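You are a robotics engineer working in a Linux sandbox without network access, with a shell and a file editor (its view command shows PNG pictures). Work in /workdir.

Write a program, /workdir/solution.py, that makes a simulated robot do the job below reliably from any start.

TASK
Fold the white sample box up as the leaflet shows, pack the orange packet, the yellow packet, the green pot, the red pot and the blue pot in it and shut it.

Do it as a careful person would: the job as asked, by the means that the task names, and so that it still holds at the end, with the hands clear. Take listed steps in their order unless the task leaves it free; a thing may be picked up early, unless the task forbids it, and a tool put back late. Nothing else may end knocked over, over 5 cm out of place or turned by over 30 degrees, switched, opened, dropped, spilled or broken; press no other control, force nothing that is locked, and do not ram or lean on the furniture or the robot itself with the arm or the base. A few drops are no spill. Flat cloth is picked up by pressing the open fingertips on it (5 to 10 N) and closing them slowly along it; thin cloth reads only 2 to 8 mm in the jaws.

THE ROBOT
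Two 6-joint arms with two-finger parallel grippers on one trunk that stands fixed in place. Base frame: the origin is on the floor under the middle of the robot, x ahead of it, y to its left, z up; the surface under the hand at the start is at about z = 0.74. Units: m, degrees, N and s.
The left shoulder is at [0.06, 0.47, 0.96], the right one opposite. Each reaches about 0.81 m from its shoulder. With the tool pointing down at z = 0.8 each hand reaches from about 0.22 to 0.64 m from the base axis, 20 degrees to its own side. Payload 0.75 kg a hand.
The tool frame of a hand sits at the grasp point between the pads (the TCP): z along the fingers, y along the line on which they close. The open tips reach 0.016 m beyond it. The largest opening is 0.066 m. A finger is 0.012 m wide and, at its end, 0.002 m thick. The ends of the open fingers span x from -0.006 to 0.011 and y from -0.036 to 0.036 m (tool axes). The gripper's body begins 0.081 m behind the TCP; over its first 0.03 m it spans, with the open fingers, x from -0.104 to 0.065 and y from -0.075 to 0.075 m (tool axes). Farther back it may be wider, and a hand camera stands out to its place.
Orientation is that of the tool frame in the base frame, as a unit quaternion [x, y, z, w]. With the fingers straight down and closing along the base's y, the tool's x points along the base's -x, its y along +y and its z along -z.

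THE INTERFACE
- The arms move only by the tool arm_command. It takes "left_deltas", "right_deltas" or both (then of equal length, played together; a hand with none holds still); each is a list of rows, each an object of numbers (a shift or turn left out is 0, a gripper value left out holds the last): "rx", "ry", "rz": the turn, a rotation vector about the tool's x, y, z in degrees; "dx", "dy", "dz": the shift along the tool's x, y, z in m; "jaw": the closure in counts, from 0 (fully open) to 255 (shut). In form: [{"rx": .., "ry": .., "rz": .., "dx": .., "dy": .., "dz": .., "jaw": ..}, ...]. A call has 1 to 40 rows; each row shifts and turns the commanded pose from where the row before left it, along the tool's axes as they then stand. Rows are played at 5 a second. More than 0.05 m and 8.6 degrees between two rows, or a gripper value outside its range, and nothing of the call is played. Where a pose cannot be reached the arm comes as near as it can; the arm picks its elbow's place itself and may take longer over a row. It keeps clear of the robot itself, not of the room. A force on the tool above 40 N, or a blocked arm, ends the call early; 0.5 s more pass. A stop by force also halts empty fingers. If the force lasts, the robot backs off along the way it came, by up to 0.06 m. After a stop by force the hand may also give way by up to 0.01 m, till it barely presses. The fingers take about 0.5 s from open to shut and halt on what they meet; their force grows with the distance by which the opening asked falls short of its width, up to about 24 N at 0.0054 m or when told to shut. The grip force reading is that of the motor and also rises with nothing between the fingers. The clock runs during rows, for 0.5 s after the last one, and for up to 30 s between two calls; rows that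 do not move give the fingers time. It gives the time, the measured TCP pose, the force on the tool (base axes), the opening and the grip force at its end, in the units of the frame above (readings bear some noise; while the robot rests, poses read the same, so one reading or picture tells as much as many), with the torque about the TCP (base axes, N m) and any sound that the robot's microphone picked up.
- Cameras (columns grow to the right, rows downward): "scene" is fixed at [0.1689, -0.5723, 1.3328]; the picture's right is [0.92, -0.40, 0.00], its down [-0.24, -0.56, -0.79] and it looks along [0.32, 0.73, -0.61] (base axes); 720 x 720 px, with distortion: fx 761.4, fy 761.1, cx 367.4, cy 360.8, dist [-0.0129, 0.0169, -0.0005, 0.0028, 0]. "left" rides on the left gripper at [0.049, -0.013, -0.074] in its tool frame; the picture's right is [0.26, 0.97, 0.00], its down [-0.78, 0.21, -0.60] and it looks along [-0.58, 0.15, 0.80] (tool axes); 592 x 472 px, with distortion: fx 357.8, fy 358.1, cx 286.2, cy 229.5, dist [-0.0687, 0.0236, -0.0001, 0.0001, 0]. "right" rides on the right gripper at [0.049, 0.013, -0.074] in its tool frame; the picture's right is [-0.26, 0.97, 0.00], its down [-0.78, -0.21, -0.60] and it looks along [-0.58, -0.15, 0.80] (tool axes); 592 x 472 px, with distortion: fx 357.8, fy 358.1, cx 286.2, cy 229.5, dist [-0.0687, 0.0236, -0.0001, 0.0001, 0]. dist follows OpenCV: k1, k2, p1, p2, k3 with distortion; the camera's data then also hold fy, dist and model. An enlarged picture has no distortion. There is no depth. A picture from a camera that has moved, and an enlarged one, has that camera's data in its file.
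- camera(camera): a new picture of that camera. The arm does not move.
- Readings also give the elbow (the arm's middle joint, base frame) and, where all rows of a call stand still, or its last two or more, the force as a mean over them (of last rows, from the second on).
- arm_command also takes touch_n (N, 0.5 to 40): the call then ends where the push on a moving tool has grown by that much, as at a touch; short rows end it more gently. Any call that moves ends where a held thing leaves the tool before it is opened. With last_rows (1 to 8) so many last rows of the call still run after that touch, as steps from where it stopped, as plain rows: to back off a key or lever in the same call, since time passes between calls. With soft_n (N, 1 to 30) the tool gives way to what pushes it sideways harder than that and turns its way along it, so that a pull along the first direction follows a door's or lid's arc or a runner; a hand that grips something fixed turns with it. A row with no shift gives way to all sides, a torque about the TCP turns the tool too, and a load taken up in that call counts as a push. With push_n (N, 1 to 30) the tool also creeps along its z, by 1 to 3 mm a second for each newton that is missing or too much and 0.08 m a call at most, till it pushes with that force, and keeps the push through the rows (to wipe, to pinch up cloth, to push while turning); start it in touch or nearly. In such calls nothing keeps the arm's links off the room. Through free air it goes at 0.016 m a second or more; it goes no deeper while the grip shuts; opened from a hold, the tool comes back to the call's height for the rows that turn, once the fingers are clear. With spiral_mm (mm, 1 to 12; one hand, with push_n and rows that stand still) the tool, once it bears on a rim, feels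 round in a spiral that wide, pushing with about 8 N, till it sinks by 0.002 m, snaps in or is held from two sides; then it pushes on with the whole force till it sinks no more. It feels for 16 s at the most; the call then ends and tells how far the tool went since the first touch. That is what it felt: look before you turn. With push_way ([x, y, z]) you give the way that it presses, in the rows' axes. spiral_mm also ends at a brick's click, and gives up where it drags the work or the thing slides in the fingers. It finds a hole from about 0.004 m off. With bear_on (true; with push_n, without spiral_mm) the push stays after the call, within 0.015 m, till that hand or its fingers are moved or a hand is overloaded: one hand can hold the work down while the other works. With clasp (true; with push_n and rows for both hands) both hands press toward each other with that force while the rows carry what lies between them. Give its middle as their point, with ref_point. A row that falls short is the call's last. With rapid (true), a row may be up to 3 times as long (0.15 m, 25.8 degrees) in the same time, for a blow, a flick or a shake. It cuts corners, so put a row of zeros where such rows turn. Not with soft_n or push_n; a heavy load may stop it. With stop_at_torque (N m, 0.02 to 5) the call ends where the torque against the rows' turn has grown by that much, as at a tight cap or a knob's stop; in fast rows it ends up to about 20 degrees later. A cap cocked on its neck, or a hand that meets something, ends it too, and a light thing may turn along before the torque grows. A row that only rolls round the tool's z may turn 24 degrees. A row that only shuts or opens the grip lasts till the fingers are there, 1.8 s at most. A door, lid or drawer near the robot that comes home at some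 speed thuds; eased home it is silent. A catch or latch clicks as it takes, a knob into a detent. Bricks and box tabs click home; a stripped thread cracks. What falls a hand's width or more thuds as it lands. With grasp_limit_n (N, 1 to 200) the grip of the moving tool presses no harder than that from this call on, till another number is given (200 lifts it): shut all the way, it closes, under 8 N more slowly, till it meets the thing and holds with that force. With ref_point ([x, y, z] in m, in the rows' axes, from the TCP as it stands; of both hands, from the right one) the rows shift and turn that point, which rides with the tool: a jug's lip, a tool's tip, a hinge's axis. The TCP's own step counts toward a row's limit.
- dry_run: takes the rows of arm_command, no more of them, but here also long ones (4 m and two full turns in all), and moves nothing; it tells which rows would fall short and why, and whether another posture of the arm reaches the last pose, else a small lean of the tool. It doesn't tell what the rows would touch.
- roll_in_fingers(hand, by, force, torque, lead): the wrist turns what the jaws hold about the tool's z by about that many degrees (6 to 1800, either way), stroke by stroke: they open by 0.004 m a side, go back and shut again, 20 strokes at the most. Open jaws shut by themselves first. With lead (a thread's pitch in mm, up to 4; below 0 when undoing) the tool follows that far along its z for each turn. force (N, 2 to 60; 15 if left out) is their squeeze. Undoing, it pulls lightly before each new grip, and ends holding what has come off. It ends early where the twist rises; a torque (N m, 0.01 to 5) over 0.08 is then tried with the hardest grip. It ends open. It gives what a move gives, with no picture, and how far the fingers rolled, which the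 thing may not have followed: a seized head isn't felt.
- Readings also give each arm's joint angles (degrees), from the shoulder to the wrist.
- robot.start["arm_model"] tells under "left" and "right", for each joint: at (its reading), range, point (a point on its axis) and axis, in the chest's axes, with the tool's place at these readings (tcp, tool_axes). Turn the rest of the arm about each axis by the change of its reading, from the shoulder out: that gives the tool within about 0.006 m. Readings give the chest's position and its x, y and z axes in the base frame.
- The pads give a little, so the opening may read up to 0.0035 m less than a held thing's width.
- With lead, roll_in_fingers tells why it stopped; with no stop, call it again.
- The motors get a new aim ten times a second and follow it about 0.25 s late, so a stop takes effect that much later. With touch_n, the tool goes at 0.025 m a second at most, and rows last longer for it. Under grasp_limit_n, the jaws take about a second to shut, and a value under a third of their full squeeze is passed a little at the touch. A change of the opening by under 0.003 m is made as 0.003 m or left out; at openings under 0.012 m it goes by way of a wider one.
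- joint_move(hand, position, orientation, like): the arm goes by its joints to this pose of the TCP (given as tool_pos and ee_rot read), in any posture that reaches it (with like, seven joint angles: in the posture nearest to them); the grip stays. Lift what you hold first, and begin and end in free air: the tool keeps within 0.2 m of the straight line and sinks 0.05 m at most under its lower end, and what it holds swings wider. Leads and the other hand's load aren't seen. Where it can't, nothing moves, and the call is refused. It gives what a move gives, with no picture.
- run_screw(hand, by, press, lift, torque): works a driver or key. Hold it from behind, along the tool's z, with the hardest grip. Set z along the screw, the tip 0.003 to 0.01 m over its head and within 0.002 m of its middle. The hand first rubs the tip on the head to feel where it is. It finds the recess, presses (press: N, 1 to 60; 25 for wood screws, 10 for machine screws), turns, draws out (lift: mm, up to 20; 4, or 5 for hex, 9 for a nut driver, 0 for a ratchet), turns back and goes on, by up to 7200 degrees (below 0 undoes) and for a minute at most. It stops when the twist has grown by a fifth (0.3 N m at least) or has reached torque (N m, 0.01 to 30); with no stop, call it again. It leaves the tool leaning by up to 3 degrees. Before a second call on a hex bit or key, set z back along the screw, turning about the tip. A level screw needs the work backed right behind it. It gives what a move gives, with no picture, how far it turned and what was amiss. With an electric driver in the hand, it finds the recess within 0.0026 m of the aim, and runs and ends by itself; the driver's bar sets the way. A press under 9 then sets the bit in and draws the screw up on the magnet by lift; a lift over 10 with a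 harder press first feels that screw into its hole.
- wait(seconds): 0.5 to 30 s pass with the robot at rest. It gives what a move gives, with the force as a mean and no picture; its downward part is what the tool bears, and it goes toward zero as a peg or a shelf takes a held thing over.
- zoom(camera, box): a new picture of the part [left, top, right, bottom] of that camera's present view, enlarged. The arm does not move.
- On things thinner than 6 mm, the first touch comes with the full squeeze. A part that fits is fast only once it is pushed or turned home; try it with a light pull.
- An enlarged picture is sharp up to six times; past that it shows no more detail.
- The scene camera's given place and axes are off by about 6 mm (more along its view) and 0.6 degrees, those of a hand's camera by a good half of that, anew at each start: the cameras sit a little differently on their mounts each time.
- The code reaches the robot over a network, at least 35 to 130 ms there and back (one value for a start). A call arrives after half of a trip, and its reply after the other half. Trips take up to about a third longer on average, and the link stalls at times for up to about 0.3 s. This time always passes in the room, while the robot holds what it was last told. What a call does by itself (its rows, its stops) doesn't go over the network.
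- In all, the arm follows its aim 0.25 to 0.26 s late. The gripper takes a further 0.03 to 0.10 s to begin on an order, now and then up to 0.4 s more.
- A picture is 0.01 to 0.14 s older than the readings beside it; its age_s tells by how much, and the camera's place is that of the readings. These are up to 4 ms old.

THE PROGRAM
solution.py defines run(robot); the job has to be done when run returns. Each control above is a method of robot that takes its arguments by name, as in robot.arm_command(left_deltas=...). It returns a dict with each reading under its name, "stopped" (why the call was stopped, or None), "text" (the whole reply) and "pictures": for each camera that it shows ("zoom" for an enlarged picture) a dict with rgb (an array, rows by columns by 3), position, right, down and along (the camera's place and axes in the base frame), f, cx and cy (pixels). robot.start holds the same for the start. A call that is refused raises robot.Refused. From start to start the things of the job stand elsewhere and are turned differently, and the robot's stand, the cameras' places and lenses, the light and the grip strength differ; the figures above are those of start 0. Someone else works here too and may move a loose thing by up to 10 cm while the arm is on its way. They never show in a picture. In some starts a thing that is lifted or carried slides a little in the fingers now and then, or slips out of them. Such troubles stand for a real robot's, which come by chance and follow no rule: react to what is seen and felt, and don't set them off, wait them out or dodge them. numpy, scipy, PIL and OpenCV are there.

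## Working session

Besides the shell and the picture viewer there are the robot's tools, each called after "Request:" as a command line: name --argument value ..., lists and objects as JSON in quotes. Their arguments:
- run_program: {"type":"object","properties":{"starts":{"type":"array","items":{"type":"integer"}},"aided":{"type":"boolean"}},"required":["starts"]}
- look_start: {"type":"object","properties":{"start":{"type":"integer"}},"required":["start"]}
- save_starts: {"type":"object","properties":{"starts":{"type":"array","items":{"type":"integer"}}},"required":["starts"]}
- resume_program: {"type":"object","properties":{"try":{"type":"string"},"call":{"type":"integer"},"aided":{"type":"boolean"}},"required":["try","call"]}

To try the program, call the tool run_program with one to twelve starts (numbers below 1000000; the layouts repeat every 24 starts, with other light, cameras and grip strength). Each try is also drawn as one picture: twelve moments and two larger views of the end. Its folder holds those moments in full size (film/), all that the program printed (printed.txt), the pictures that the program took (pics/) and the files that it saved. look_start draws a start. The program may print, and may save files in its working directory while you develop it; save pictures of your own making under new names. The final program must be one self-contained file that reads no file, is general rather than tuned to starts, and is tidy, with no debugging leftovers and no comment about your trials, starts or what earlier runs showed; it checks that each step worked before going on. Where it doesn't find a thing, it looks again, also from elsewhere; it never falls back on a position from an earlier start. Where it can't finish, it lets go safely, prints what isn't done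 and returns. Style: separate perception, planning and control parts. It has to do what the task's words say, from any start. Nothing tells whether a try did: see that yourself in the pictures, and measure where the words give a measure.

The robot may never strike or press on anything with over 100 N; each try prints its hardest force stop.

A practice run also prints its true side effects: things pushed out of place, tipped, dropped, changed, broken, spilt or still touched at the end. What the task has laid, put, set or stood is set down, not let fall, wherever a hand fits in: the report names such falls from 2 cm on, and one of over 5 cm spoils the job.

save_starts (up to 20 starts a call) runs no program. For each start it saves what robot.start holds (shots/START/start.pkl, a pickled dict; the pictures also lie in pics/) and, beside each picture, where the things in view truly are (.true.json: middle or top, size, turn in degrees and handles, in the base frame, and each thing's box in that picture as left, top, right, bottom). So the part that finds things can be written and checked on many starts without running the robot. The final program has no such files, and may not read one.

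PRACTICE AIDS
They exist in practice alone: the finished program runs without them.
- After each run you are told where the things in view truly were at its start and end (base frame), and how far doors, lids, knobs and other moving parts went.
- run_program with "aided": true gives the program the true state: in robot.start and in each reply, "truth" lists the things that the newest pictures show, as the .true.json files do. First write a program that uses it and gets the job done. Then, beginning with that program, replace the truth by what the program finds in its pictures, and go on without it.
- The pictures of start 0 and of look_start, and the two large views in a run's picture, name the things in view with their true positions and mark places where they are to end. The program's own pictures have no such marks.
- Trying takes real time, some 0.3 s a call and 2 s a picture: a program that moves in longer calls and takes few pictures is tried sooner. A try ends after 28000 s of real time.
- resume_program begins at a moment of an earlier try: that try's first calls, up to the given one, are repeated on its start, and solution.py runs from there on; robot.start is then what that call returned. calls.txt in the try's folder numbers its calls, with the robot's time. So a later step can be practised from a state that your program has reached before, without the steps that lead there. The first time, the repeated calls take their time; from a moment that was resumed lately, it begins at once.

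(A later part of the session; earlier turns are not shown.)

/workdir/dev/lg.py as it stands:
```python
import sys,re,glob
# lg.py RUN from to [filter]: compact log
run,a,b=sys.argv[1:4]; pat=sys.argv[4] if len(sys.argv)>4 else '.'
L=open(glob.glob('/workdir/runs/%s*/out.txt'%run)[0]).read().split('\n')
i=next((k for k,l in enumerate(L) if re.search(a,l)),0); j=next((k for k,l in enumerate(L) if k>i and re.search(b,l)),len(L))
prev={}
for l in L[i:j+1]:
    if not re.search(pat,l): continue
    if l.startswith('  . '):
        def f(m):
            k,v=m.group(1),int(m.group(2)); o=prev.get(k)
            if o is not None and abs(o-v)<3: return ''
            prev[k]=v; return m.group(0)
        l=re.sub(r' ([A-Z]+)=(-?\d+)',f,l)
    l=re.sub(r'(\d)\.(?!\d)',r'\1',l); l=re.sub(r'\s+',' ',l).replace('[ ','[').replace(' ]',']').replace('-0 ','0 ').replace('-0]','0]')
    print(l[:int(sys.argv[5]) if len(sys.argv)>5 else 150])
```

```bash
cd /workdir; for s in 1 5 2 9; do echo "--- $s"; python3 dev/lg.py 082_start$s 'DONE pack' 'DONE shut' . 210 | sed 's/ tip//; s/^ \. //; s/ WT=.*ENB=[0-9]*//' | grep -v -E "^(65|73|81|push) l|^(65|push) r" | cut -c1-190 | head -$([ $s = 2 -o $s = 9 ] && echo 30 || echo 8); done
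```

```text
--- 1
== DONE pack call 738 t 0 real 1886
LOOK 085 r m739 151 0.88 [349 10 0] err [-0.7 -0.1 0.2] WT=90(81)
pin l [0.3 74.3 55.2] miss [0 0 -1] F [3 -3 24] w40.6 g1 tab[-7.6 0.5]WT=83 IW=96 FW=89 ENF=90 EFF=90 SN=89 SF=89 ENB=89 EFB=90 @351,13,2,0
 TEXT 754 ["right hand out of reach, approached as far as the arm can: row 4 (row 4: the arm can't take that pose from this posture; short by 0.017 m and 1.0 degrees)"]
SETBACK 754 a pose was out of reach
 TEXT 757 ["right hand out of reach, approached as far as the arm can: row 4 (row 4: the arm can't take that pose from this posture; short by 0.006 m and 1.0 degrees)"]
LOOK 086 r m759 152 0.89 [345 20 0] err [-1.3 -0.3 0.3] *BW=-0(-0) *FL=68(69)
pin l [0.3 74.7 54.2] miss [0 -1 0] F [3 -3 24] w40.3 g0 WT=91 IW=88 @346,24,2,1
--- 5
== DONE pack call 772 t 0 real 2002
LOOK 090 r m773 162 0.89 [350 13 0] err [0 0 0.1] WT=90(81)
pin l [0.1 73.3 55.6] miss [0 1 -1] F [2 -3 21] w40.5 g1 tab[-7.5 0.7]WT=82 IW=98 FW=89 ENF=90 EFF=90 SN=89 SF=89 ENB=91 EFB=89 @352,10,2,-1
 TEXT 784 ["right hand out of reach, approached as far as the arm can: row 3 (row 3: the arm can't take that pose from this posture; short by 0.007 m and 0.0 degrees)"]
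 TEXT 789 ["right hand out of reach, approached as far as the arm can: row 1 (row 1: the arm can't take that pose from this posture; short by 0.005 m and 0.0 degrees)"]
SETBACK 789 the fingers missed the card
LOOK 091 r m794 164 0.91 [348 13 0] err [-0.5 0.2 0.2] *BW=-0(-0) *FL=72(73)
pin l [1 74 54.9] miss [-1 0 0] F [2 -3 25] w40.2 g0 tab[-7.6 0]WT=87 IW=92 @352,11,2,0
--- 2
== DONE pack call 775 t 0 real 1944
LOOK 085 r m776 159 0.91 [350 14 0] err [0.5 -0.3 0] WT=90(82)
pin l [0 74.1 55.4] miss [0 0 -1] F [3 -4 24] w39.9 g0 tab[-7.6 0.2]WT=85 IW=94 FW=89 ENF=90 EFF=90 SN=89 SF=89 ENB=90 EFB=90 @345,15,2,0
 TEXT 790 ["right hand out of reach, approached as far as the arm can: row 3 (row 3: the arm can't take that pose from this posture; short by 0.007 m and 1.0 degrees)"]
lift75 r [-49.7 -288.1 56.5] miss [0 169 165] F [-2 -3 -3] w2.3 g19 WT=92 IW=88 FL=64 WN=92 LID=5 @345,15,2,0
 TEXT 791 ['stopped in row 8 (right hand): the force on the tool passed its limit at 66 N (the readings are from after the stop); the commanded pose is now the measured one']
SETBACK 791 stopped in row 8 (right hand): the force on the tool passed its limit at 66 N (the readings are from after the stop); the commanded pose is now the measured one
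LOOK 086 r m796 194 0.81 [352 14 2] err [-1.1 0.1 0.3] *BW=-0(0) ?FL=39(27)
LOOK 087 r m796 453 0.88 [353 13 2] err [-0.3 0.1 0.1] *BW=-0(0) *FL=28(27)
pin l [-0.2 73.9 54.6] miss [0 0 0] F [5 -5 26] w39.9 g0 IW=85 @348,14,2,2
lift75 r [-47.2 -149.6 217.9] miss [-3 4 1] F [0 -4 0] w2.0 g20 WT=95 FL=-14 LID=11 @348,14,2,2
LOOK 088 r m817 138 0.87 [350 13 2] err [-1.6 -0.5 0.4] *BW=24(24) ?FL=32(20)
LOOK 089 r m817 342 0.81 [351 13 1] err [-0.6 -0.2 0.2] *BW=24(24) ?FL=36(20)
LOOK 090 r m817 512 0.85 [351 13 1] err [-0.3 -0.2 0.1] WT=90(95) *BW=24(24) *FL=28(20)
pin l [-5 74.7 50.5] miss [5 -1 4] F [3 -4 22] w39.9 g0 @347,20,2,2
up r [1 -66.4 163.6] miss [-1 2 0] F [-2 -3 0] w50.2 g0 LID=8 FL=20 WF=91 @347,20,2,2 tilt1
ajar r [1.7 -27.8 98.3] miss [-2 0 -2] F [-2 -2 4] w50.2 g0 LID=45 BW=90 @347,20,1,2
73 r [8.3 -28.5 73.1] miss [-8 0 -8] F [7 -2 26] w48.8 g0 @353,31,2,3
81 r [8.9 -25.5 71.2] miss [-9 0 -14] F [-3 -14 32] w50.2 g1 @354,30,1,3
home r [-2.9 -24.8 52.1] miss [3 -1 -4] F [0 -3 32] w49.8 g0 LID=95 FL=96 @345,26,1,2
off r [-3.5 -25.8 114.2] miss [3 0 4] F [1 1 -2] w50.2 g0 FL=85 @341,26,1,2
LOOK 095 l m863 205 0.78 [345 25 1] err [0.3 -0.4 0] WT=89(95) IW=90(84) *BW=87(-) *LID=92(95)
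LOOK 096 l m863 420 0.87 [345 26 1] err [-0.1 -0.1 0] WT=89(95) IW=90(84) *BW=87(88) *LID=92(95)
== DONE shut call 868 t 1771 real 2300
--- 9
== DONE pack call 1041 t 0 real 2618
LOOK 104 r m1042 158 0.89 [349 86 1] err [-1 0.2 0.1] 
pin l [0.1 72.9 54.7] miss [0 1 0] F [2 -3 26] w39.7 g0 EFB=86 @356,84,2,0
 TEXT 1053 ["right hand out of reach, approached as far as the arm can: row 2 (row 2: the arm can't take that pose from this posture; short by 0.005 m and 0.0 degrees)"]
 TEXT 1058 ["right hand out of reach, approached as far as the arm can: row 1 (row 1: the arm can't take that pose from this posture; short by 0.003 m and 0.0 degrees)"]
SETBACK 1058 the fingers missed the card
LOOK 105 r m1063 177 0.79 [347 87 1] err [-2.1 0.1 0.4] *BW=-0(0) *FL=68(69)
pin l [1.3 74.5 54.5] miss [-1 0 0] F [3 -4 26] w39.5 g0 @354,85,3,1 tilt1
 TEXT 1074 ["right hand out of reach, approached as far as the arm can: row 2 (row 2: the arm can't take that pose from this posture; short by 0.006 m and 0.0 degrees)"]
lift75 r [-48.3 -121.3 225.1] miss [-2 -7 -4] F [-3 -8 0] w2.3 g21 FL=33 WN=93 LID=12 @354,87,2,1
LOOK 106 r m1085 187 0.84 [346 89 2] err [-1.5 0.1 0.2] *BW=22(23) ?FL=65(66)
LOOK 107 r m1085 400 0.85 [346 89 1] err [-1.4 0.1 0.1] *BW=22(23) *FL=66(66)
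pin l [0.2 74 54.5] miss [0 0 0] F [3 -4 28] w40.1 g0 @353,87,2,1
up r [6.1 -65.4 133.1] miss [-6 0 30] F [-3 -5 2] w50.4 g0 FL=66 WF=93 @353,88,2,1
ajar r [5.9 -26.3 80.5] miss [-6 -2 15] F [-10 -17 21] w48.1 g0 LID=61 BW=91 @353,89,1,1
73 r [3.7 -22.8 56.7] miss [-4 -6 9] F [-5 -8 16] w49.6 g0 @356,93,1,2
81 r [5.5 -20.3 55.1] miss [-6 -6 2] F [-3 -8 22] w49.3 g0 @357,95,1,2
 TEXT 1126 ['stopped in row 6 (right hand): the force on the tool passed its limit at 44 N (the readings are from after the stop); the commanded pose is now the measured one']
SETBACK 1126 stopped in row 6 (right hand): the force on the tool passed its limit at 44 N (the readings are from after the stop); the commanded pose is now the measured one
LOOK 112 l m1134 218 0.62 LOST [357 114 3] err [0.3 2.1 0.3] FL=66(26)
LOOK 113 l m1134 165 0.54 LOST [358 114 3] err [1.6 2.3 0.3] FL=66(26)
LOOK 114 l m1134 247 0.65 LOST [357 114 3] err [0.2 2.4 -0.1] LID=57(53) FL=66(26)
SETBACK 1140 the box is not clearly seen
LOOK 115 l m1147 208 0.62 LOST [356 114 3] err [0.2 1.9 0.4] FL=66(26)
LOOK 116 l m1147 167 0.54 LOST [358 114 3] err [1.6 2.2 0.3] FL=65(26)
LOOK 117 l m1147 244 0.66 LOST [356 114 3] err [-0.1 2.4 -0.1] FL=66(26)
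SETBACK 1153 the box is not clearly seen
LOOK 118 l m1160 216 0.62 LOST [356 114 3] err [0.2 2 0.4] FL=66(26)
LOOK 119 l m1160 168 0.53 LOST [358 114 3] err [1.6 2.4 0.4] LID=57(53) FL=66(26)
LOOK 120 l m1160 250 0.65 LOST [356 114 3] err [-0.2 2.2 -0.1] FL=66(26)
```

```bash
cd /workdir; ls; ls p; wc -l p/*.py; ls runs | tail -20
```

```text
__pycache__
a.jpg
a.png
b.png
dev
m0.jpg
m1.jpg
m2.jpg
m3.jpg
old
p
pics
runs
shots
solution.py
start0
x
10_geom.py
20_box.py
25_items.py
30_see.py
35_see2.py
40_plan.py
50_ctl.py
60_skills.py
70_job.py
90_dev.py
final.sh
mk.sh
   148 p/10_geom.py
   121 p/20_box.py
    31 p/25_items.py
   237 p/30_see.py
   103 p/35_see2.py
   327 p/40_plan.py
   269 p/50_ctl.py
   313 p/60_skills.py
   407 p/70_job.py
    77 p/90_dev.py
  2033 total
076_start6
077_start6
078_start0
078_start11
078_start15
078_start2
078_start21
078_start4
078_start8
079_start2
080_start8
081_start8
082_start1
082_start10
082_start12
082_start2
082_start3
082_start5
082_start7
082_start9
```

```bash
cd /workdir/p; cat 60_skills.py
```

```text
# ---------------------------------------------------------------------- strokes on the card

class Fold:
    """Strokes that fold a panel up: the inner fingertip stands on its parent, the outer one works its free edge."""

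    def __init__(self, arm, straddle, depth, angle):
        self.arm, self.straddle, self.depth, self.angle = arm, straddle, depth, angle
        self.inner = 0.0

    def at(self, roll, width, up=3.0):
        return self.straddle.at(-1, self.inner, up, roll, width)

    def tip(self, finger):
        return apply(inv(self.straddle.crease) @ self.arm.pose, fingertip(finger * self.straddle.outer, self.arm.opening))

    def tell(self, tag):  #dev
        say(self.arm, tag + ' o%.1f' % self.tip(1)[2], self.straddle.crease, -self.straddle.outer)  #dev

    def stand(self, inner, roll, width, force):
        """Sets the inner fingertip on the parent panel, with the outer one beyond the free edge."""
        self.inner = inner
        self.arm.come_down(self.at(roll, width, 17 + self.depth * sin(self.angle)), width, 45)
        self.arm.move(self.at(roll, width, 11), To(), speed=70)
        self.arm.settle()
        self.arm.touch_down(self.at(roll, width), force)

    def let_go(self, roll):
        width = self.arm.width = self.arm.opening
        self.inner = self.tip(-1)[0]
        self.arm.leave(To(self.at(roll - 2, width + 4), width + 4, push=12), To(self.at(roll - 10, OPEN, 5), OPEN, push=0, rows=3),
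                       self.at(5, OPEN, 70))

    def prise(self, failures):
        """Lifts a panel that lies flat: the outer fingertip slides in along the table till it meets the edge, and rises with it."""
        arm, width = self.arm, min(OPEN, self.depth + 24)
        tilt = (0, 0.6, -0.6)[failures % 3]
        self.stand(self.depth + 5 - width, tilt - 2.8, width, 26)
        self.tell('B')  #dev
        for roll in (-2.4, -2.4, -2.4, -2.2, -1.8, -1.3, -0.8):
            arm.move(To(self.at(tilt + roll, arm.opening - 3), arm.width - 3.3, push=arm.bearing_down(27), rows=2), To(), grip=16)
            self.tell('close')  #dev
            if arm.grip > 11:
                break
        self.inner, width = self.tip(-1)[0], arm.opening
        arm.move(To(self.at(0, width), width - 8, rows=3), To())
        self.tell('nip')  #dev
        arm.move(To(self.at(3, width), push=arm.bearing_down(27), rows=2), *[self.at(roll, width) for roll in (6, 10, 14)], swing=15)
        self.tell('roll14')  #dev
        arm.move(*[To(self.at(roll, arm.opening), push=arm.bearing_down(24)) for roll in (19, 24)], swing=20, grip=9)
        self.tell('roll24')  #dev
        arm.body.wait(3)
        self.let_go(24)

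    def roll_up(self):
        """Takes an edge that stands a little off the table, and rolls the hand over it."""
        arm, reach = self.arm, self.depth * cos(self.angle)
        width = min(OPEN, reach + 24)
        self.stand(reach + 5 - width, -1, width, 28)
        arm.move(To(self.at(-1, width - 6), width - 14, rows=4), To(), speed=25, grip=9)
        self.tell('pinch')  #dev
        for rolls, grip in (((5, 10, 15, 20), 9), ((26, 32), 7), ((39, FULL_ROLL), 5)):
            arm.move(*[To(self.at(roll, arm.opening), max(arm.opening - 10, 8), push=arm.bearing_down(23)) for roll in rolls], swing=20, grip=grip)
        self.tell('roll46')  #dev
        arm.body.wait(4)
        self.let_go(FULL_ROLL)

    def press_over(self, angle):
        """Draws a raised panel over toward the inner finger, to an angle well past upright, so that it keeps its fold."""
        arm, reach = self.arm, self.depth * cos(self.angle)
        inner = max(-28, reach + 5 - OPEN)
        self.stand(inner, 0, min(OPEN, reach + 16 - inner), 25)
        *way, last = [To(self.at(roll, width), width, rows=2) for roll, width in plan_press(self.depth, inner, self.angle, angle)]
        arm.move(*way, To(), swing=20, grip=24)
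        self.tell('way')  #dev
        arm.move(To(push=arm.bearing_down(24)), last, pause(0.6))
        arm.body.wait(10)
        self.tell('to%d w%.1f' % (angle, last.width))  #dev
        arm.leave(To(self.at(FULL_ROLL - 8, 34, 3.5), 34, push=8, rows=5), To(self.at(12, 48, 5), 48, push=0, rows=4), self.at(5, 48, 70))


def pinch(arm, goal, way_in, grip=20):
    """Closes the fingers on the card."""
    arm.come_down(way_in, 34, 45)
    arm.move(goal, To(width=0, rows=2), pause(0.6), speed=60, grip=grip)
    if not 1 < arm.opening < 8:
        raise Setback("the fingers missed the card")


def pull(arm, box, distance, v=0.0):
    """Draws the box toward the robot, with the fingertips on a flat part of it."""
    start = box.frame() @ tool_at([0, v, CARD], pointing_down(-90 * OWN_SIDE[arm.hand]))
    arm.pin(start, OPEN, 17)
    arm.move(pose(-distance * X) @ start, To(), speed=50)
    arm.lift_off()


def haul(arm, start, end, angle):
    """Slides the box over the table by its raised far side."""
    pinch(arm, start.holding(22, angle), start.holding(60, angle))
    arm.move(raised(start.holding(22, angle), 1), raised(end.holding(22, angle), 1), To(), speed=60, swing=12)
    arm.settle()
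    arm.leave(To(width=34, rows=3), end.holding(80, angle), grip=FULL_GRIP)


def swing_ear(arm, box, name, top, dwell):
    """Swings an ear in, to an angle well past square, so that it keeps its fold."""
    lean = min(range(4, 21, 2), key=lambda lean: max(ear_strain(arm.hand, box, name, lean), -8) + 0.1 * abs(lean - 8))

    def at(angle, behind=1.5, width=None, height=16):
        width = width or np.clip(9 + (130 - angle) / 4, 9, 18)
        return To(ear_pose(arm.hand, box, name, angle, min(angle, top - 12, 134), lean, height, width, behind), width)

    start, wide = box.angles[name] if box.angles[name] > 20 else -8, 11 + 48 * cos(box.angles[PANELS[name].parent])
    arm.come_down(at(start, wide, 44, 58).pose, 44, 30)
    arm.move(at(start, wide, 44), at(start, 8), To(), speed=80)
    arm.move(*[at(angle) for angle in np.arange(start + 10, top, 14)], at(top), To(), speed=50)
    arm.body.wait(dwell)
    say(arm, 'top', box.frame())  #dev
    arm.leave(*[at(angle) for angle in np.linspace(top, 85, 4)], at(85, 14, 30), at(85, 14, 30, 85), speed=90)


def crease_front(arm, box):
    """Takes the inner wall by its raised edge, and breaks in the creases of the front wall and the wall's top."""
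    straddle = Straddle(arm.hand, box.crease("front wall"))

    def under(out, up):
        return straddle.at(1, out, up, -42, 24)

    def holding(*angles, distance=25):
        return straddle.at(0, *on_inner_wall(angles, distance), sum(angles) - 90, 0)

    arm.come_down(under(111, 14), 24)
    arm.move(under(103, 7), under(83, 7), under(73, 12), under(*on_inner_wall((10, 26, 5), 23, 1.5)), To(), speed=40)
    arm.move(To(holding(16, 27, 5), 0, rows=4), pause(0.6), grip=24)
    say(arm, 'pinch', straddle.crease)  #dev
    if arm.opening < 1:
        raise Setback("the fingers missed the inner wall")
    arm.move(*[holding(angle, 28, 6) for angle in (30, 45, 60, 75)], pause(1), swing=25, speed=80)
    arm.move(holding(62, 40, 9), holding(48, 55, 12), holding(36, 72, 15), holding(26, 90, 16), pause(2), swing=25, speed=60)
    say(arm, 'bend', straddle.crease)  #dev
    arm.leave(holding(40, 50, 3), To(width=30, rows=2), holding(40, 50, 3, distance=80), speed=70, grip=FULL_GRIP)


def roll_in(arm, box):
    """Pushes the front wall up, rolls the inner wall down over the ears and squeezes both together. Tells whether they met."""
    straddle = Straddle(arm.hand, box.crease("front wall"))
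    angles = np.array([box.angles[name] for name in FRONT])

    def pushing(out, up):
        return straddle.at(-1, out, up, -45, 51)

    def tell(tag):  #dev
        say(arm, tag, straddle.crease, -straddle.outer)  #dev
    arm.travel(pushing(*on_inner_wall(angles, 75, 30)), 51)
    arm.move(pushing(*on_inner_wall(angles, 33, 18)), To(), speed=GENTLY)
    arm.settle()
    arm.move(pushing(*on_inner_wall(angles + [3, 2, 1], 33, 3.5)), pushing(*on_inner_wall((56, 58, 3), 28, 3.5)), pushing(-5, 72), To(), speed=60)
    tell('push')  #dev
    for way in (((-11, 66, 2), (-14, 60, 5), (-15, 55, 7), (-15, 52, 9)), ((-15, 56, 3), (-15, 52, 9), (-15, 55, 4))):
        arm.move(*[To(pushing(out, up), push=push, rows=3) for out, up, push in way], To(), speed=30)
        tell('press')  #dev
    for inner, outer, push, firmly in (((-14, 55), (10, 21), 2, False), ((-21, 55), (5, 21), 2, True), ((-30, 55), (1, 21), 2, True),
                                       ((-32, 50), (1, 21), 6, False), ((-32, 42), (1, 21), 7, True), ((-31, 32), (2, 19), 6, False),
                                       ((-31, 21), (3, 14), 5, False)):
        arm.move(To(*straddle.spanning(inner, outer), push=arm.push * [1, 1, 0] - push * Z, rows=2), To(), speed=30)
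        if firmly:
            arm.insist(12, straddle.crease[:3, :2].T, 1.5)
        tell('%d,%d' % inner)  #dev
    return seat_tabs(arm, box)


def seat_tabs(arm, box):
    """Squeezes the front wall and the inner wall together, and draws the tabs down into their slots. Tells whether the walls met."""
    straddle = Straddle(arm.hand, box.crease("front wall"))
    for attempt in range(3):
        if attempt and arm.opening > 20:  # the edge of the inner wall has caught on the finger
            arm.move(To(straddle.at(1, 4, 16, 0, 44), 44, push=0, rows=3), straddle.at(1, 4, 48, 0, 44), To(straddle.at(1, 3, 44, 0, 34), 34), speed=40)
        arm.move(To(straddle.at(1, 2.5, 16, 0, 31), 31, push=0, rows=3), To(), speed=30)
        arm.insist(14, tolerance=2, tries=3)
        say(arm, 'ready', straddle.crease, -straddle.outer)  #dev
        arm.move(*[To(straddle.at(1, 1.5, up, 0, width), width, rows=3) for up, width in ((13, 24), (13, 18), (15, 12))],
                 To(straddle.at(1, 1.5, 17, 0, 9), 0, push=0, rows=4), pause(0.6), grip=FULL_GRIP)
        say(arm, 'squeeze', straddle.crease)  #dev
        if arm.opening < 11:
            break
    doubled = 5 < arm.opening < 11
    if doubled:
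        arm.move(To(straddle.at(1, 1.5, 10, 0, 9), push=6, rows=6), To(), grip=10)
        say(arm, 'slide', straddle.crease)  #dev
        arm.bear_down(24)
        say(arm, 'slide', straddle.crease)  #dev
    arm.leave(To(width=30, rows=3), To(push=0, rows=2), straddle.at(0, -3.5, 75, 0, 0), grip=FULL_GRIP)
    say(arm, 'away', straddle.crease)  #dev
    return doubled


def press_tabs_home(arm, box):
    """Presses on the top of the doubled wall."""
    goal = box.frame() @ tool_at([0, PANELS["front wall"].hinge[1] - 5, 51], pointing_down(-90), np.array([2.5, 0, 16]))
    arm.come_down(raised(goal, 12), 10, 18)
    arm.touch_down(goal, 29)
    say(arm, 'down', box.frame())  #dev
    arm.lift_off(30)


def crease_back(arm, box):
    """Lifts the lid by its flap, so that the back wall takes a fold and the lid stays a little off the table."""
    start, flap = box.angles["back wall"], box.angles["flap"]

    def holding(angle, opened=None, radius=24):
        opened = min(0.7 * (angle - start), 42) if opened is None else opened
        return Straddle(arm.hand, box.changed({"back wall": angle}).crease("flap"), -50, 24).holding(radius, flap - opened)

    top = max(angle for angle in range(50, 76, 5) if angle == 50 or strain(arm.hand, holding(angle)) < 5)
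    pinch(arm, holding(start), holding(start, radius=50))
    arm.move(*[holding(angle) for angle in np.linspace(start + 10, top, 7)], pause(1), speed=80)
    say(arm, 'lift%d' % top, box.frame())  #dev
    arm.leave(holding(50, 15), holding(28, 0), To(width=30, rows=2), holding(28, 0, 80), speed=80, grip=FULL_GRIP)


def bring_lid_over(arm, box):
    """Gets the fingers under the lid, pushes the back wall up and the lid over, till the wings are in the box."""
    way = [from_behind(box, apply(box.frame(), [0, v, z]), 55) for v, z in ((-317, 200), (-317, 70), (-287, 40), (-247, 28))]
    arm.travel(way[0], 50)
    arm.move(*way[1:], To(), speed=GENTLY)
    if box.angles["lid"] < 30:
        raising = [on_lid(box, angle, (angle - 25) / 5.5, 120) for angle in (25, 45, 60, 75, 89)]
        closing = [on_lid(box, 90, 24, 110), on_lid(box, 90, 39, 92, 50)]
    else:  # a lid that has its fold is left free, so that its wings ride over the ears
        raising = [on_lid(box, angle, 0, -8) for angle in (45, 60, 75, 89)]
        closing = [on_lid(box, 76, 0, -2), on_lid(box, 76, 55, 16, outside=5), on_lid(box, 76, 55, 76, 46, 3)]
    arm.move(*raising, To(), speed=70)
    say(arm, 'up', box.frame())  #dev
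    arm.body.wait(25)
    arm.move(*closing, on_lid(box, 90, 50, 76, 46), To(), speed=50)
    say(arm, 'ajar', box.frame())  #dev


def tuck_flap(body, box):
    """The left hand leaves the front wall and guides the flap in behind it, while the right one brings the lid down."""
    left, right = body["left"], body["right"]

    def guiding(v, z):
        return from_front(box, v, z, 36, -6)

    left.move(To(push=0, rows=2), from_front(box, 83, 56, 42, 8), from_front(box, 112, 66, 42, 8), To(), speed=60)
    body.move(left=[guiding(105, 80), To()], right=[on_lid(box, 90, 58, 68, 42), on_lid(box, 90, 65, 62, 40), To()], speed=40)
    left.settle()
    right.insist(10)
    glance(left, '65', box)  #dev
    left.move(guiding(64, 80), To(), speed=30)
    left.insist(8)
    glance(left, 'push', box)  #dev
    for angle, v, z in ((73, 65, 69), (81, 66, 65)):
        body.move(left=[guiding(v, z), To()], right=[on_lid(box, 90, angle, 60, 40), To()], speed=20)
        right.insist(14)
        glance(left, str(angle), box)  #dev
    left.leave(To(guiding(100, 75), push=0), guiding(130, 130), speed=60)


def press_lid_home(arm, box, dwell):
    """Presses the lid down from just above, and holds it while its creases set."""
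    arm.move(To(on_lid(box, 90, 90, 60, 40), push=14, rows=6), To(), speed=20)
    say(arm, 'home', box.frame())  #dev
    arm.body.wait(dwell)
    arm.leave(To(push=0, rows=2), on_lid(box, 90, 90, 60, 40, 70), speed=60)
    say(arm, 'off', box.frame())  #dev


# ------------------------------------------------------------------------ carrying the goods

GOODS_GRIP = 7


def reach_for(arm, carry):
    """Brings the open fingers to just above the item."""
    arm.move(To(raised(carry.pose_at(carry.item), 24), carry.opening), To(), speed=GENTLY)
    arm.settle()


def take(arm, carry):
    goal = carry.pose_at(carry.item)
    arm.move(goal, To(), speed=35)
    arm.settle(2.5, 2)
    if arm.miss()[2] < -5:
        raise Setback("the fingers came down on something")
    arm.move(To(width=carry.width - 14, rows=4), pause(1), grip=GOODS_GRIP)
    say(arm, 'take %d' % carry.width, carry.item.frame)  #dev
    if not carry.width - 6 < arm.opening < carry.width + 4 + carry.skew / 2:
        raise Setback(f"the fingers missed the {carry.item.name}")


def deliver(arm, carry, height):
    """Carries the item at that height above the table, sets it down and draws the fingers out."""
    goal, held = raised(carry.pose_at(carry.goal), -arm.miss()[2]), arm.opening

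    def check():
        if arm.opening < min(held, carry.width) - 4:
            raise Setback(f"the {carry.item.name} slipped")

    arm.move(within_reach(arm.hand, raised(arm.goal, height)), speed=100, carrying=True)
    check()
    arm.travel(within_reach(arm.hand, raised(goal, height)), None)
    arm.settle(2.5, carrying=True)
    check()
    arm.move(raised(goal, 7), To(), speed=40, carrying=True)
    arm.settle(carrying=True)
    arm.move(raised(goal, -1.5), To(), speed=25, carrying=True)
    say(arm, 'set', carry.goal.frame)  #dev
    check()
    arm.leave(To(width=min(arm.opening + 8, OPEN), rows=2), pause(0.4), raised(goal, 30), within_reach(arm.hand, raised(goal, 70)), speed=80)
```

```bash
cd /workdir/p; cat 70_job.py
```

```text
# =====================================================================================
# The job
# =====================================================================================

class Job:
    """The steps of the leaflet. Each looks first, does what is still lacking, and looks again."""

    def __init__(self, robot):
        self.body = Body(robot)
        self.box, self.place = None, None
        self.unsure = {}  # creases that were worked on since the last look, each with the span it may lie in
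        self.items = {}
        self.stowed = set()  # items that were set down in the box, and were seen to lie well there

    def steps(self):
        return [("find the blank", self.survey), ("fold up the far side", self.fold_far_side),
                ("make room", self.make_room), ("fold up the near side", self.fold_near_side),
                ("fold in the back ears", self.fold_back_ears), ("fold in the front ears", self.fold_front_ears),
                ("fold and lock the front wall", self.lock_front), ("fold up the wings and the flap", self.fold_lid_edges),
                ("draw the box near", self.draw_near), ("pack the packets and the pots", self.pack), ("shut the lid", self.shut)]

    @property
    def locked(self):
        return self.body.clicks >= 2

    # ---------------------------------------------------------------------------- looking

    def park(self, *hands):
        for hand in hands:
            if np.linalg.norm(self.body[hand].goal - PARK[hand]) > 1:
                self.body[hand].travel(PARK[hand])

    def survey(self):
        """Finds the flat blank, and calibrates both arms on it."""
        sightings, box = [], Box((360, 60, 0))
        self.park("right", "left")
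        for hand in HANDS:
            arm, side = self.body[hand], OWN_SIDE[hand]
            for x, y, height in ((370, 250, 340), (330, 120, 340), (420, 330, 300)):
                view = arm.view_from(viewpoint(hand, (x, y * side, TABLE + height), (370, (y - 220) * side, TABLE)))
                found = best_place([view], best_place([view], Box((360, 60, 0)), 240, 90, 12), 24, 8, 4)
                if Sighting(hand, arm.joints, arm.mount, view, found).fit.shows_box():
                    break
            else:
                raise Setback("the blank is not to be seen")
            box = box if sightings else found
            for goal in survey_poses(hand, box):
                view = arm.view_from(goal)
                sighting = Sighting(hand, arm.joints, arm.mount, view, best_place([view], box, 48, 8, 6))
                print('   sighting', hand, sighting.fit.good.sum(), '%.2f' % sighting.fit.share(sighting.fit.on_table))  #dev
                if sighting.fit.shows_box() and sighting.fit.share(sighting.fit.on_table) > 0.75:
                    sightings.append(sighting)
            self.park(hand)
        errors, place, misfit = calibrate(sightings, box.place)
        print('misfit %.2f' % misfit, place, *errors.values(), sep='\n   ')  #dev
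        if misfit > 2.5 or any(sum(s.hand == hand for s in sightings) < 5 for hand in HANDS):
            raise Setback("the views of the blank disagree")
        for hand in HANDS:
            self.body[hand].errors = errors[hand]
        self.box = Box(place)
        self.place = work_place(self.box) + NEAR_SIDE_ROOM
        gauge(self)  #dev

    def look(self, hand, eye, target, least=1):
        """Brings the estimate of the box up to date, with further views from elsewhere if need be. Gives the last view."""
        dev_mark(self)  #dev
        views = []
        for swing, height in ((0, 250), (45, 260), (-45, 300)):
            aim = apply(self.box.frame(), [target + turn(Z, swing) @ np.subtract(eye, target) * [1, 1, 0] + height * Z, target])
            views.append(self.body[hand].view_from(viewpoint(hand, *aim)))
            fit, doubtful = track(views, self.box, self.unsure)
            if not fit.shows_box():
                views = views[-1:]
                fit, doubtful = track(views, self.box, self.unsure, 130, 30, 8)
            seen(self, hand, views, fit, doubtful)  #dev
            if fit.shows_box():
                self.box = self.box.changed(place=fit.box.place)
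                if len(views) >= (3 if doubtful else least):
                    self.box, self.unsure = fit.box.changed(LOCKED if self.locked else {}), {}
                    return views[-1]
        raise Setback("the box is not clearly seen")

    def note_items(self, view):
        found = {name: find_item(view, name, self.box) for name in HUES}
        found = {name: item for name, item in found.items() if item and well_seen(view, item)}
        self.items |= found
        seen_items(self, found, view)  #dev
        return found

    def search(self, names):
        """Looks over the table till all these items are found."""
        missing = set(names) - set(self.items)
        for x, y in ((540, 230), (540, 80), (540, -70), (540, -220), (400, 200), (400, 50), (400, -100), (400, -250),
                     (640, 150), (640, -150), (500, 350), (280, 150), (280, -150)):
            if missing:
                hand = "left" if y > 0 else "right"
                self.park(OTHER[hand])
                eye = np.array([x, y, TABLE + 270]) + 130 * unit((SHOULDER[hand] - [x, y, 0]) * [1, 1, 0])
                missing -= set(self.note_items(self.body[hand].view_from(viewpoint(hand, eye, (x, y, TABLE)))))
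        if missing:
            raise Setback("not to be seen: " + ", ".join(missing))

    def others(self, name):
        return [item for item in self.items.values() if item.name != name]

    # ---------------------------------------------------------------------------- folding

    def fold_up(self, name, want, hands):
        """Works on a crease till its panel stays up at about the wanted angle."""
        overfold, prisings = want / 0.65 + 11, itertools.count()
        for _ in range(12):
            hand = plan_fold(self.box, name, hands, self.items.values())[0].hand
            self.park(OTHER[hand])
            self.look(hand, *crease_watch(hand, name))
            angle = self.box.angles[name]
            if angle > want - 5:
                return
            if name != "far side" and self.bring_to_place(8 if angle < 7 else 16, 6):
                continue
            fold = Fold(self.body[hand], plan_fold(self.box, name, [hand], self.items.values())[0], PANELS[name].depth, max(angle, 0))
            print(name, hand, 'along %d lean %d' % (fold.straddle.along, fold.straddle.lean))  #dev
            if angle < 7:
                self.unsure[name] = (-5, 30)
                fold.prise(next(prisings))
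            elif angle < 30:
                self.unsure[name] = (angle - 15, 75)
                fold.roll_up()
            else:
                self.unsure[name] = (angle - 15, 110)
                overfold += (want - angle) * (angle > 60)
                fold.press_over(min(overfold, 160))
        raise Setback(f"the {name} does not stay up")

    def fold_far_side(self):
        self.search(HUES)
        distance = plan_pull(self.box, self.items.values()) if self.box.angles["far side"] < 7 else 0
        if distance:
            self.park("right")
            pull(self.body["left"], self.box, distance)
            self.box = self.box.changed(place=self.box.place - [distance, 0, 0])
        self.fold_up("far side", 82, HANDS)

    def make_room(self):
        """Moves items off the work place, and slides the box there."""
        for _ in range(12):
            item = max(self.items.values(), key=lambda item: item.point[0] if overlap(item, self.place) > 0 else 0)
            if overlap(item, self.place) <= 0:
                self.bring_to_place(6, 2.5)
                return
            spot = spot_aside(item, self.place, self.others(item.name))
            self.carry(plan_shifting(item, self.box, self.others(item.name), dict.fromkeys(HANDS, [spot])), 10)
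        raise Setback("the work place does not get clear")

    def bring_to_place(self, tolerance, askew, place=None):
        """Slides the box to a place, by default the work place, unless it is near enough. Tells whether it was moved."""
        place = self.place if place is None else place
        for hauls in range(4):
            if np.linalg.norm(self.box.place[:2] - place[:2]) < tolerance and abs(self.box.place[2] - place[2]) < askew:
                return hauls > 0
            start, end = plan_haul(self.box, place)
            print('haul', start.hand, start.along, start.lean, self.box.place, place)  #dev
            self.park(OTHER[start.hand])
            self.look(start.hand, *crease_watch(start.hand, "far side"))
            start, end = plan_haul(self.box, place)
            self.park(OTHER[start.hand])
            self.unsure["far side"] = (55, 110)
            haul(self.body[start.hand], start, end, self.box.angles["far side"])
            self.box = self.box.changed(place=place)
            self.look(start.hand, *crease_watch(start.hand, "far side"))
        raise Setback("the box does not come to the work place")

    def fold_near_side(self):
        self.fold_up("near side", 82, ["left"])
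        if self.box.angles["far side"] < 76:
            self.fold_up("far side", 82, HANDS)
        self.place[0] = WORK_X

    def fold_ear(self, hand, name, want, top, dwell, pin):
        """One hand swings an ear in, while the other holds the box down."""
        arm, holder = self.body[hand], self.body[OTHER[hand]]
        watch = (0, 190 * OWN_SIDE[hand], 0), (0, 90 * OWN_SIDE[hand], 20)
        for stroke in range(5):
            if self.box.angles[name] >= want and name not in self.unsure:
                return holder.lift_off() if holder.push.any() else None
            if not holder.push.any():
                self.bring_to_place(12, 5, ear_place(hand, self.box, name, self.place))
                self.park(holder.hand)
                self.look(hand, *watch)
                if self.box.angles[name] >= want:
                    return
                holder.pin(self.box.frame() @ pin, OPEN)
                say(holder, 'pin', self.box.frame())  #dev
            angle = self.box.angles[name]
            self.unsure[name] = (angle - 20, 120)
            swing_ear(arm, self.box, name, top + 4 * stroke, dwell)
            self.look(hand, *watch)
        raise Setback(f"the {name} does not stay in")

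    def fold_back_ears(self):
        v = 110 if self.box.angles["front wall"] < 10 else 25
        for name in ("near back ear", "far back ear"):
            self.fold_ear("right", name, 85, 153, 25, tool_at([0, v, CARD], pointing_down(90, 20, -90)))

    def fold_front_ears(self):
        for name in ("far front ear", "near front ear"):
            self.fold_ear("left", name, 58, 122, 3, tool_at([0, -135, CARD], pointing_down(-90, 20, 90)))

    def look_at_front(self):
        """Sees how the front's three creases stand. Tells whether the wall stands doubled."""
        watch = (0, 190, 0), (0, 90, 20)
        if sum(self.box.angles[name] for name in FRONT) > 255:
            try:
                self.look("left", *watch, least=2)
                return True
            except Setback:
                self.box = self.box.changed({name: 82 if name.endswith("side") else 74 for name in LOCKED})
                self.unsure |= {"front wall": (25, 70), "wall top": (45, 75), "inner wall": (0, 75)}
        self.look("left", *watch, least=1 + (len(self.unsure) > 1))
        return False

    def lock_front(self):
        """Raises the front wall, rolls the inner wall down and presses its tabs home, till both have clicked."""
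        arm, holder = self.body["left"], self.body["right"]
        self.park("right")
        for attempt in range(14):
            if self.locked:
                self.box, self.unsure = self.box.changed(LOCKED), {}
                return
            doubled = self.look_at_front()
            angles = [self.box.angles[name] for name in FRONT]
            if angles[0] < 25 and not holder.push.any() and self.bring_to_place(10, 6):
                continue
            edge = on_inner_wall(angles, PANELS["inner wall"].depth)
            if angles[0] < 20 and edge[1] < 15:
                fold = Fold(arm, Straddle("left", self.box.crease("wall top")), PANELS["wall top"].depth, 8 * (edge[1] > 3.5))
                self.unsure |= {"wall top": (-2.5, 50)}
                fold.roll_up() if fold.angle else fold.prise(attempt)
                continue
            if not doubled and not holder.push.any():
                holder.pin(self.box.frame() @ tool_at([0, -45, CARD], pointing_down(0, 40, 90)), 0, 23)
                say(holder, 'pin', self.box.frame())  #dev
            if angles[0] < 25:
                self.unsure |= {"front wall": (0, 60), "wall top": (10, 70)}
                crease_front(arm, self.box)
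                continue
            before, self.box = self.box, self.box.changed(LOCKED | {"wall top": 74, "inner wall": 105})
            if doubled:
                arm.come_down(Straddle("left", before.crease("front wall")).at(1, 8, 30, 0, 33), 33, 50)
            doubled = seat_tabs(arm, before) if doubled else roll_in(arm, before)
            if doubled and not self.locked:
                press_tabs_home(arm, before)
            if holder.push.any():
                holder.lift_off()
            self.park("right")
        raise Setback("the front wall does not lock")

    def fold_lid_edges(self):
        for name, want in (("near wing", 92), ("far wing", 92), ("flap", 70)):  # a springy flap keeps the lid shut
            self.fold_up(name, want, ["right"])
        self.unsure |= dict.fromkeys(("far back ear", "near back ear"), (60, 115))
        self.fold_back_ears()

    # ---------------------------------------------------------------------------- packing

    def carry(self, carry, height):
        """Takes an item, after a last look at it from close by, and sets it down where planned."""
        if carry is None:
            raise Setback("an item is out of reach")
        arm, item = self.body[carry.hand], carry.item
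        print('carry', item.name, carry.hand, 'offset %d lean %d cost %.0f' % (carry.offset, carry.lean, carry.cost), item.point, '->', apply(inv(self.box.frame()), carry.goal.point), '%.0f' % wrap(carry.goal.yaw + carry.offset))  #dev
        self.park(OTHER[carry.hand])
        overhead = look_pose(carry.hand, carry.pose_at(item))
        for last_look in (False, True):
            view = arm.view_from(overhead)
            self.items.pop(item.name, None)
            found = self.note_items(view).get(item.name) or (item if still_there(view, item) else None)
            if found is None:
                return self.search([item.name])
            turned = 0 if item.round else (found.yaw - item.yaw + 90) % 180 - 90
            if np.linalg.norm(found.point - item.point) > 6 or abs(turned) > 8:
                return
            carry.item = Item(item.name, found.point, item.yaw + turned)
            reach_for(arm, carry)
            view = arm.view()
            keep(view, 'hover', truth=self.body.reply.get('truth'), box=(self.box.place, self.box.angles))  #dev
            if last_look or still_there(view, carry.item):
                break
        self.items.pop(item.name, None)
        take(arm, carry)
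        deliver(arm, carry, height)
        self.items[item.name] = carry.goal
        if packed(self.box, carry.goal):
            self.stowed.add(item.name)

    def look_inside(self):
        """Sees where the items in the box lie; those that are not seen there count as not found."""
        missing = set(self.stowed)
        self.park("right")
        for eye in ((0, 70, 0), (-70, 20, 0), (50, 60, 0)):
            missing -= set(self.note_items(self.look("left", eye, (0, 0, 0))))
            if not missing:
                break
        self.items = {name: item for name, item in self.items.items() if name not in missing}
        self.stowed = {name for name in self.stowed - missing if packed(self.box, self.items[name], -2)}

    def draw_near(self):
        self.place[0] = PACKING_X
        self.bring_to_place(6, 2.5)
        self.items = {}

    def pack(self):
        for _ in range(20):
            self.look_inside()
            if len(self.stowed) == len(HUES):
                return
            self.search(HUES)
            carry = plan_next_carry(self.box, self.items.values(), self.stowed)
            if carry is None and self.box.place[0] > PACKING_X - 30:
                self.park("left")
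                pull(self.body["right"], self.box, 22, -118)
                self.box = self.box.changed(place=self.box.place - [22, 0, 0])
            else:
                self.carry(carry, 60)
        raise Setback("the items do not all get into the box")

    # --------------------------------------------------------------------------- shutting

    def look_at_lid(self):
        """Sees how the lid stands. After it was pushed over, goods in sight tell that it has sprung open."""
        if self.box.angles["back wall"] < 45:
            self.park("left")
            return self.look("right", (-110, -140, 0), (0, -150, 20))
        self.park("right")
        self.body.wait(15)
        view = self.body["left"].view_from(viewpoint("left", *apply(self.box.frame(), [(-20, 140, 280), (0, 20, 20)])))
        if any(item and packed(self.box, item, -30) for item in (find_item(view, name, self.box) for name in HUES)):
            self.box, self.unsure = Box(self.box.place, self.box.angles | SPRUNG, ["back wall"]), {}
            return self.look("left", (0, 190, 0), (0, 60, 20))
        self.box, self.unsure = self.box.changed(SHUT), {"back wall": (80, 90), "lid": (60, 95)}
        return self.look("left", (-120, 130, 0), (40, 20, 40), least=2)

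    def shut(self):
        """Brings the lid over and tucks its flap in, till it is seen to stay down by itself."""
        left, right = self.body["left"], self.body["right"]
        for _ in range(7):
            self.look_at_lid()
            box = self.box
            back, lid = (box.angles[name] for name in BACK)
            if back + lid > 177.5:
                return self.park("left")
            if back + lid > 168:
                self.park("left")
                right.come_down(on_lid(box, back, lid, 60, 40, 8), 50, 50)
            else:
                self.park("right")
                left.pin(from_front(box, 77, 51, 42, 8), 40, 24 if lid < 30 else 16)
                say(left, 'pin', self.box.frame())  #dev
                if back < 12:
                    self.unsure |= {"back wall": (0, 45), "flap": (40, 105)}
                    crease_back(right, box)
                    left.lift_off()
                    continue
                self.box = box.changed(SPRUNG)
                bring_lid_over(right, box)
                tuck_flap(self.body, box)
            press_lid_home(right, box, 20)
        raise Setback("the lid does not stay shut")

    # ------------------------------------------------------------------------- recovering

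    def let_go(self):
        """Opens the fingers a little and lifts both hands clear."""
        for arm in self.body.arms.values():
            for _ in range(3):
                try:
                    height = max(0, TABLE + 150 - arm.goal[2, 3])
                    arm.leave(To(width=min(arm.opening + 12, OPEN), push=0, rows=3), within_reach(arm.hand, raised(arm.goal, height)),
                              speed=80, grip=FULL_GRIP)
                    break
                except Setback:
                    continue

    def attempt(self, step, tries=7):
        """Takes a step up again after a setback. Returns what kept it from being done, if anything."""
        for _ in range(tries):
            try:
                step()
                return None
            except Setback as setback:
                trouble = str(setback)
                print('SETBACK', self.body.calls, trouble[:200])  #dev
                dev_setback()  #dev
                self.let_go()
        return trouble


def run(robot):
    job = Job(robot)
    steps = job.steps()
    steps = dev_begin(job, steps)  #dev
    for number, (name, step) in enumerate(steps):
        trouble = job.attempt(step)
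        if trouble:
            print(f"Stopped, because {trouble}. Not done: " + "; ".join(name for name, _ in steps[number:]))
            return
        dev_step(job, step)  #dev
    print("The box is folded, packed and shut.")
```

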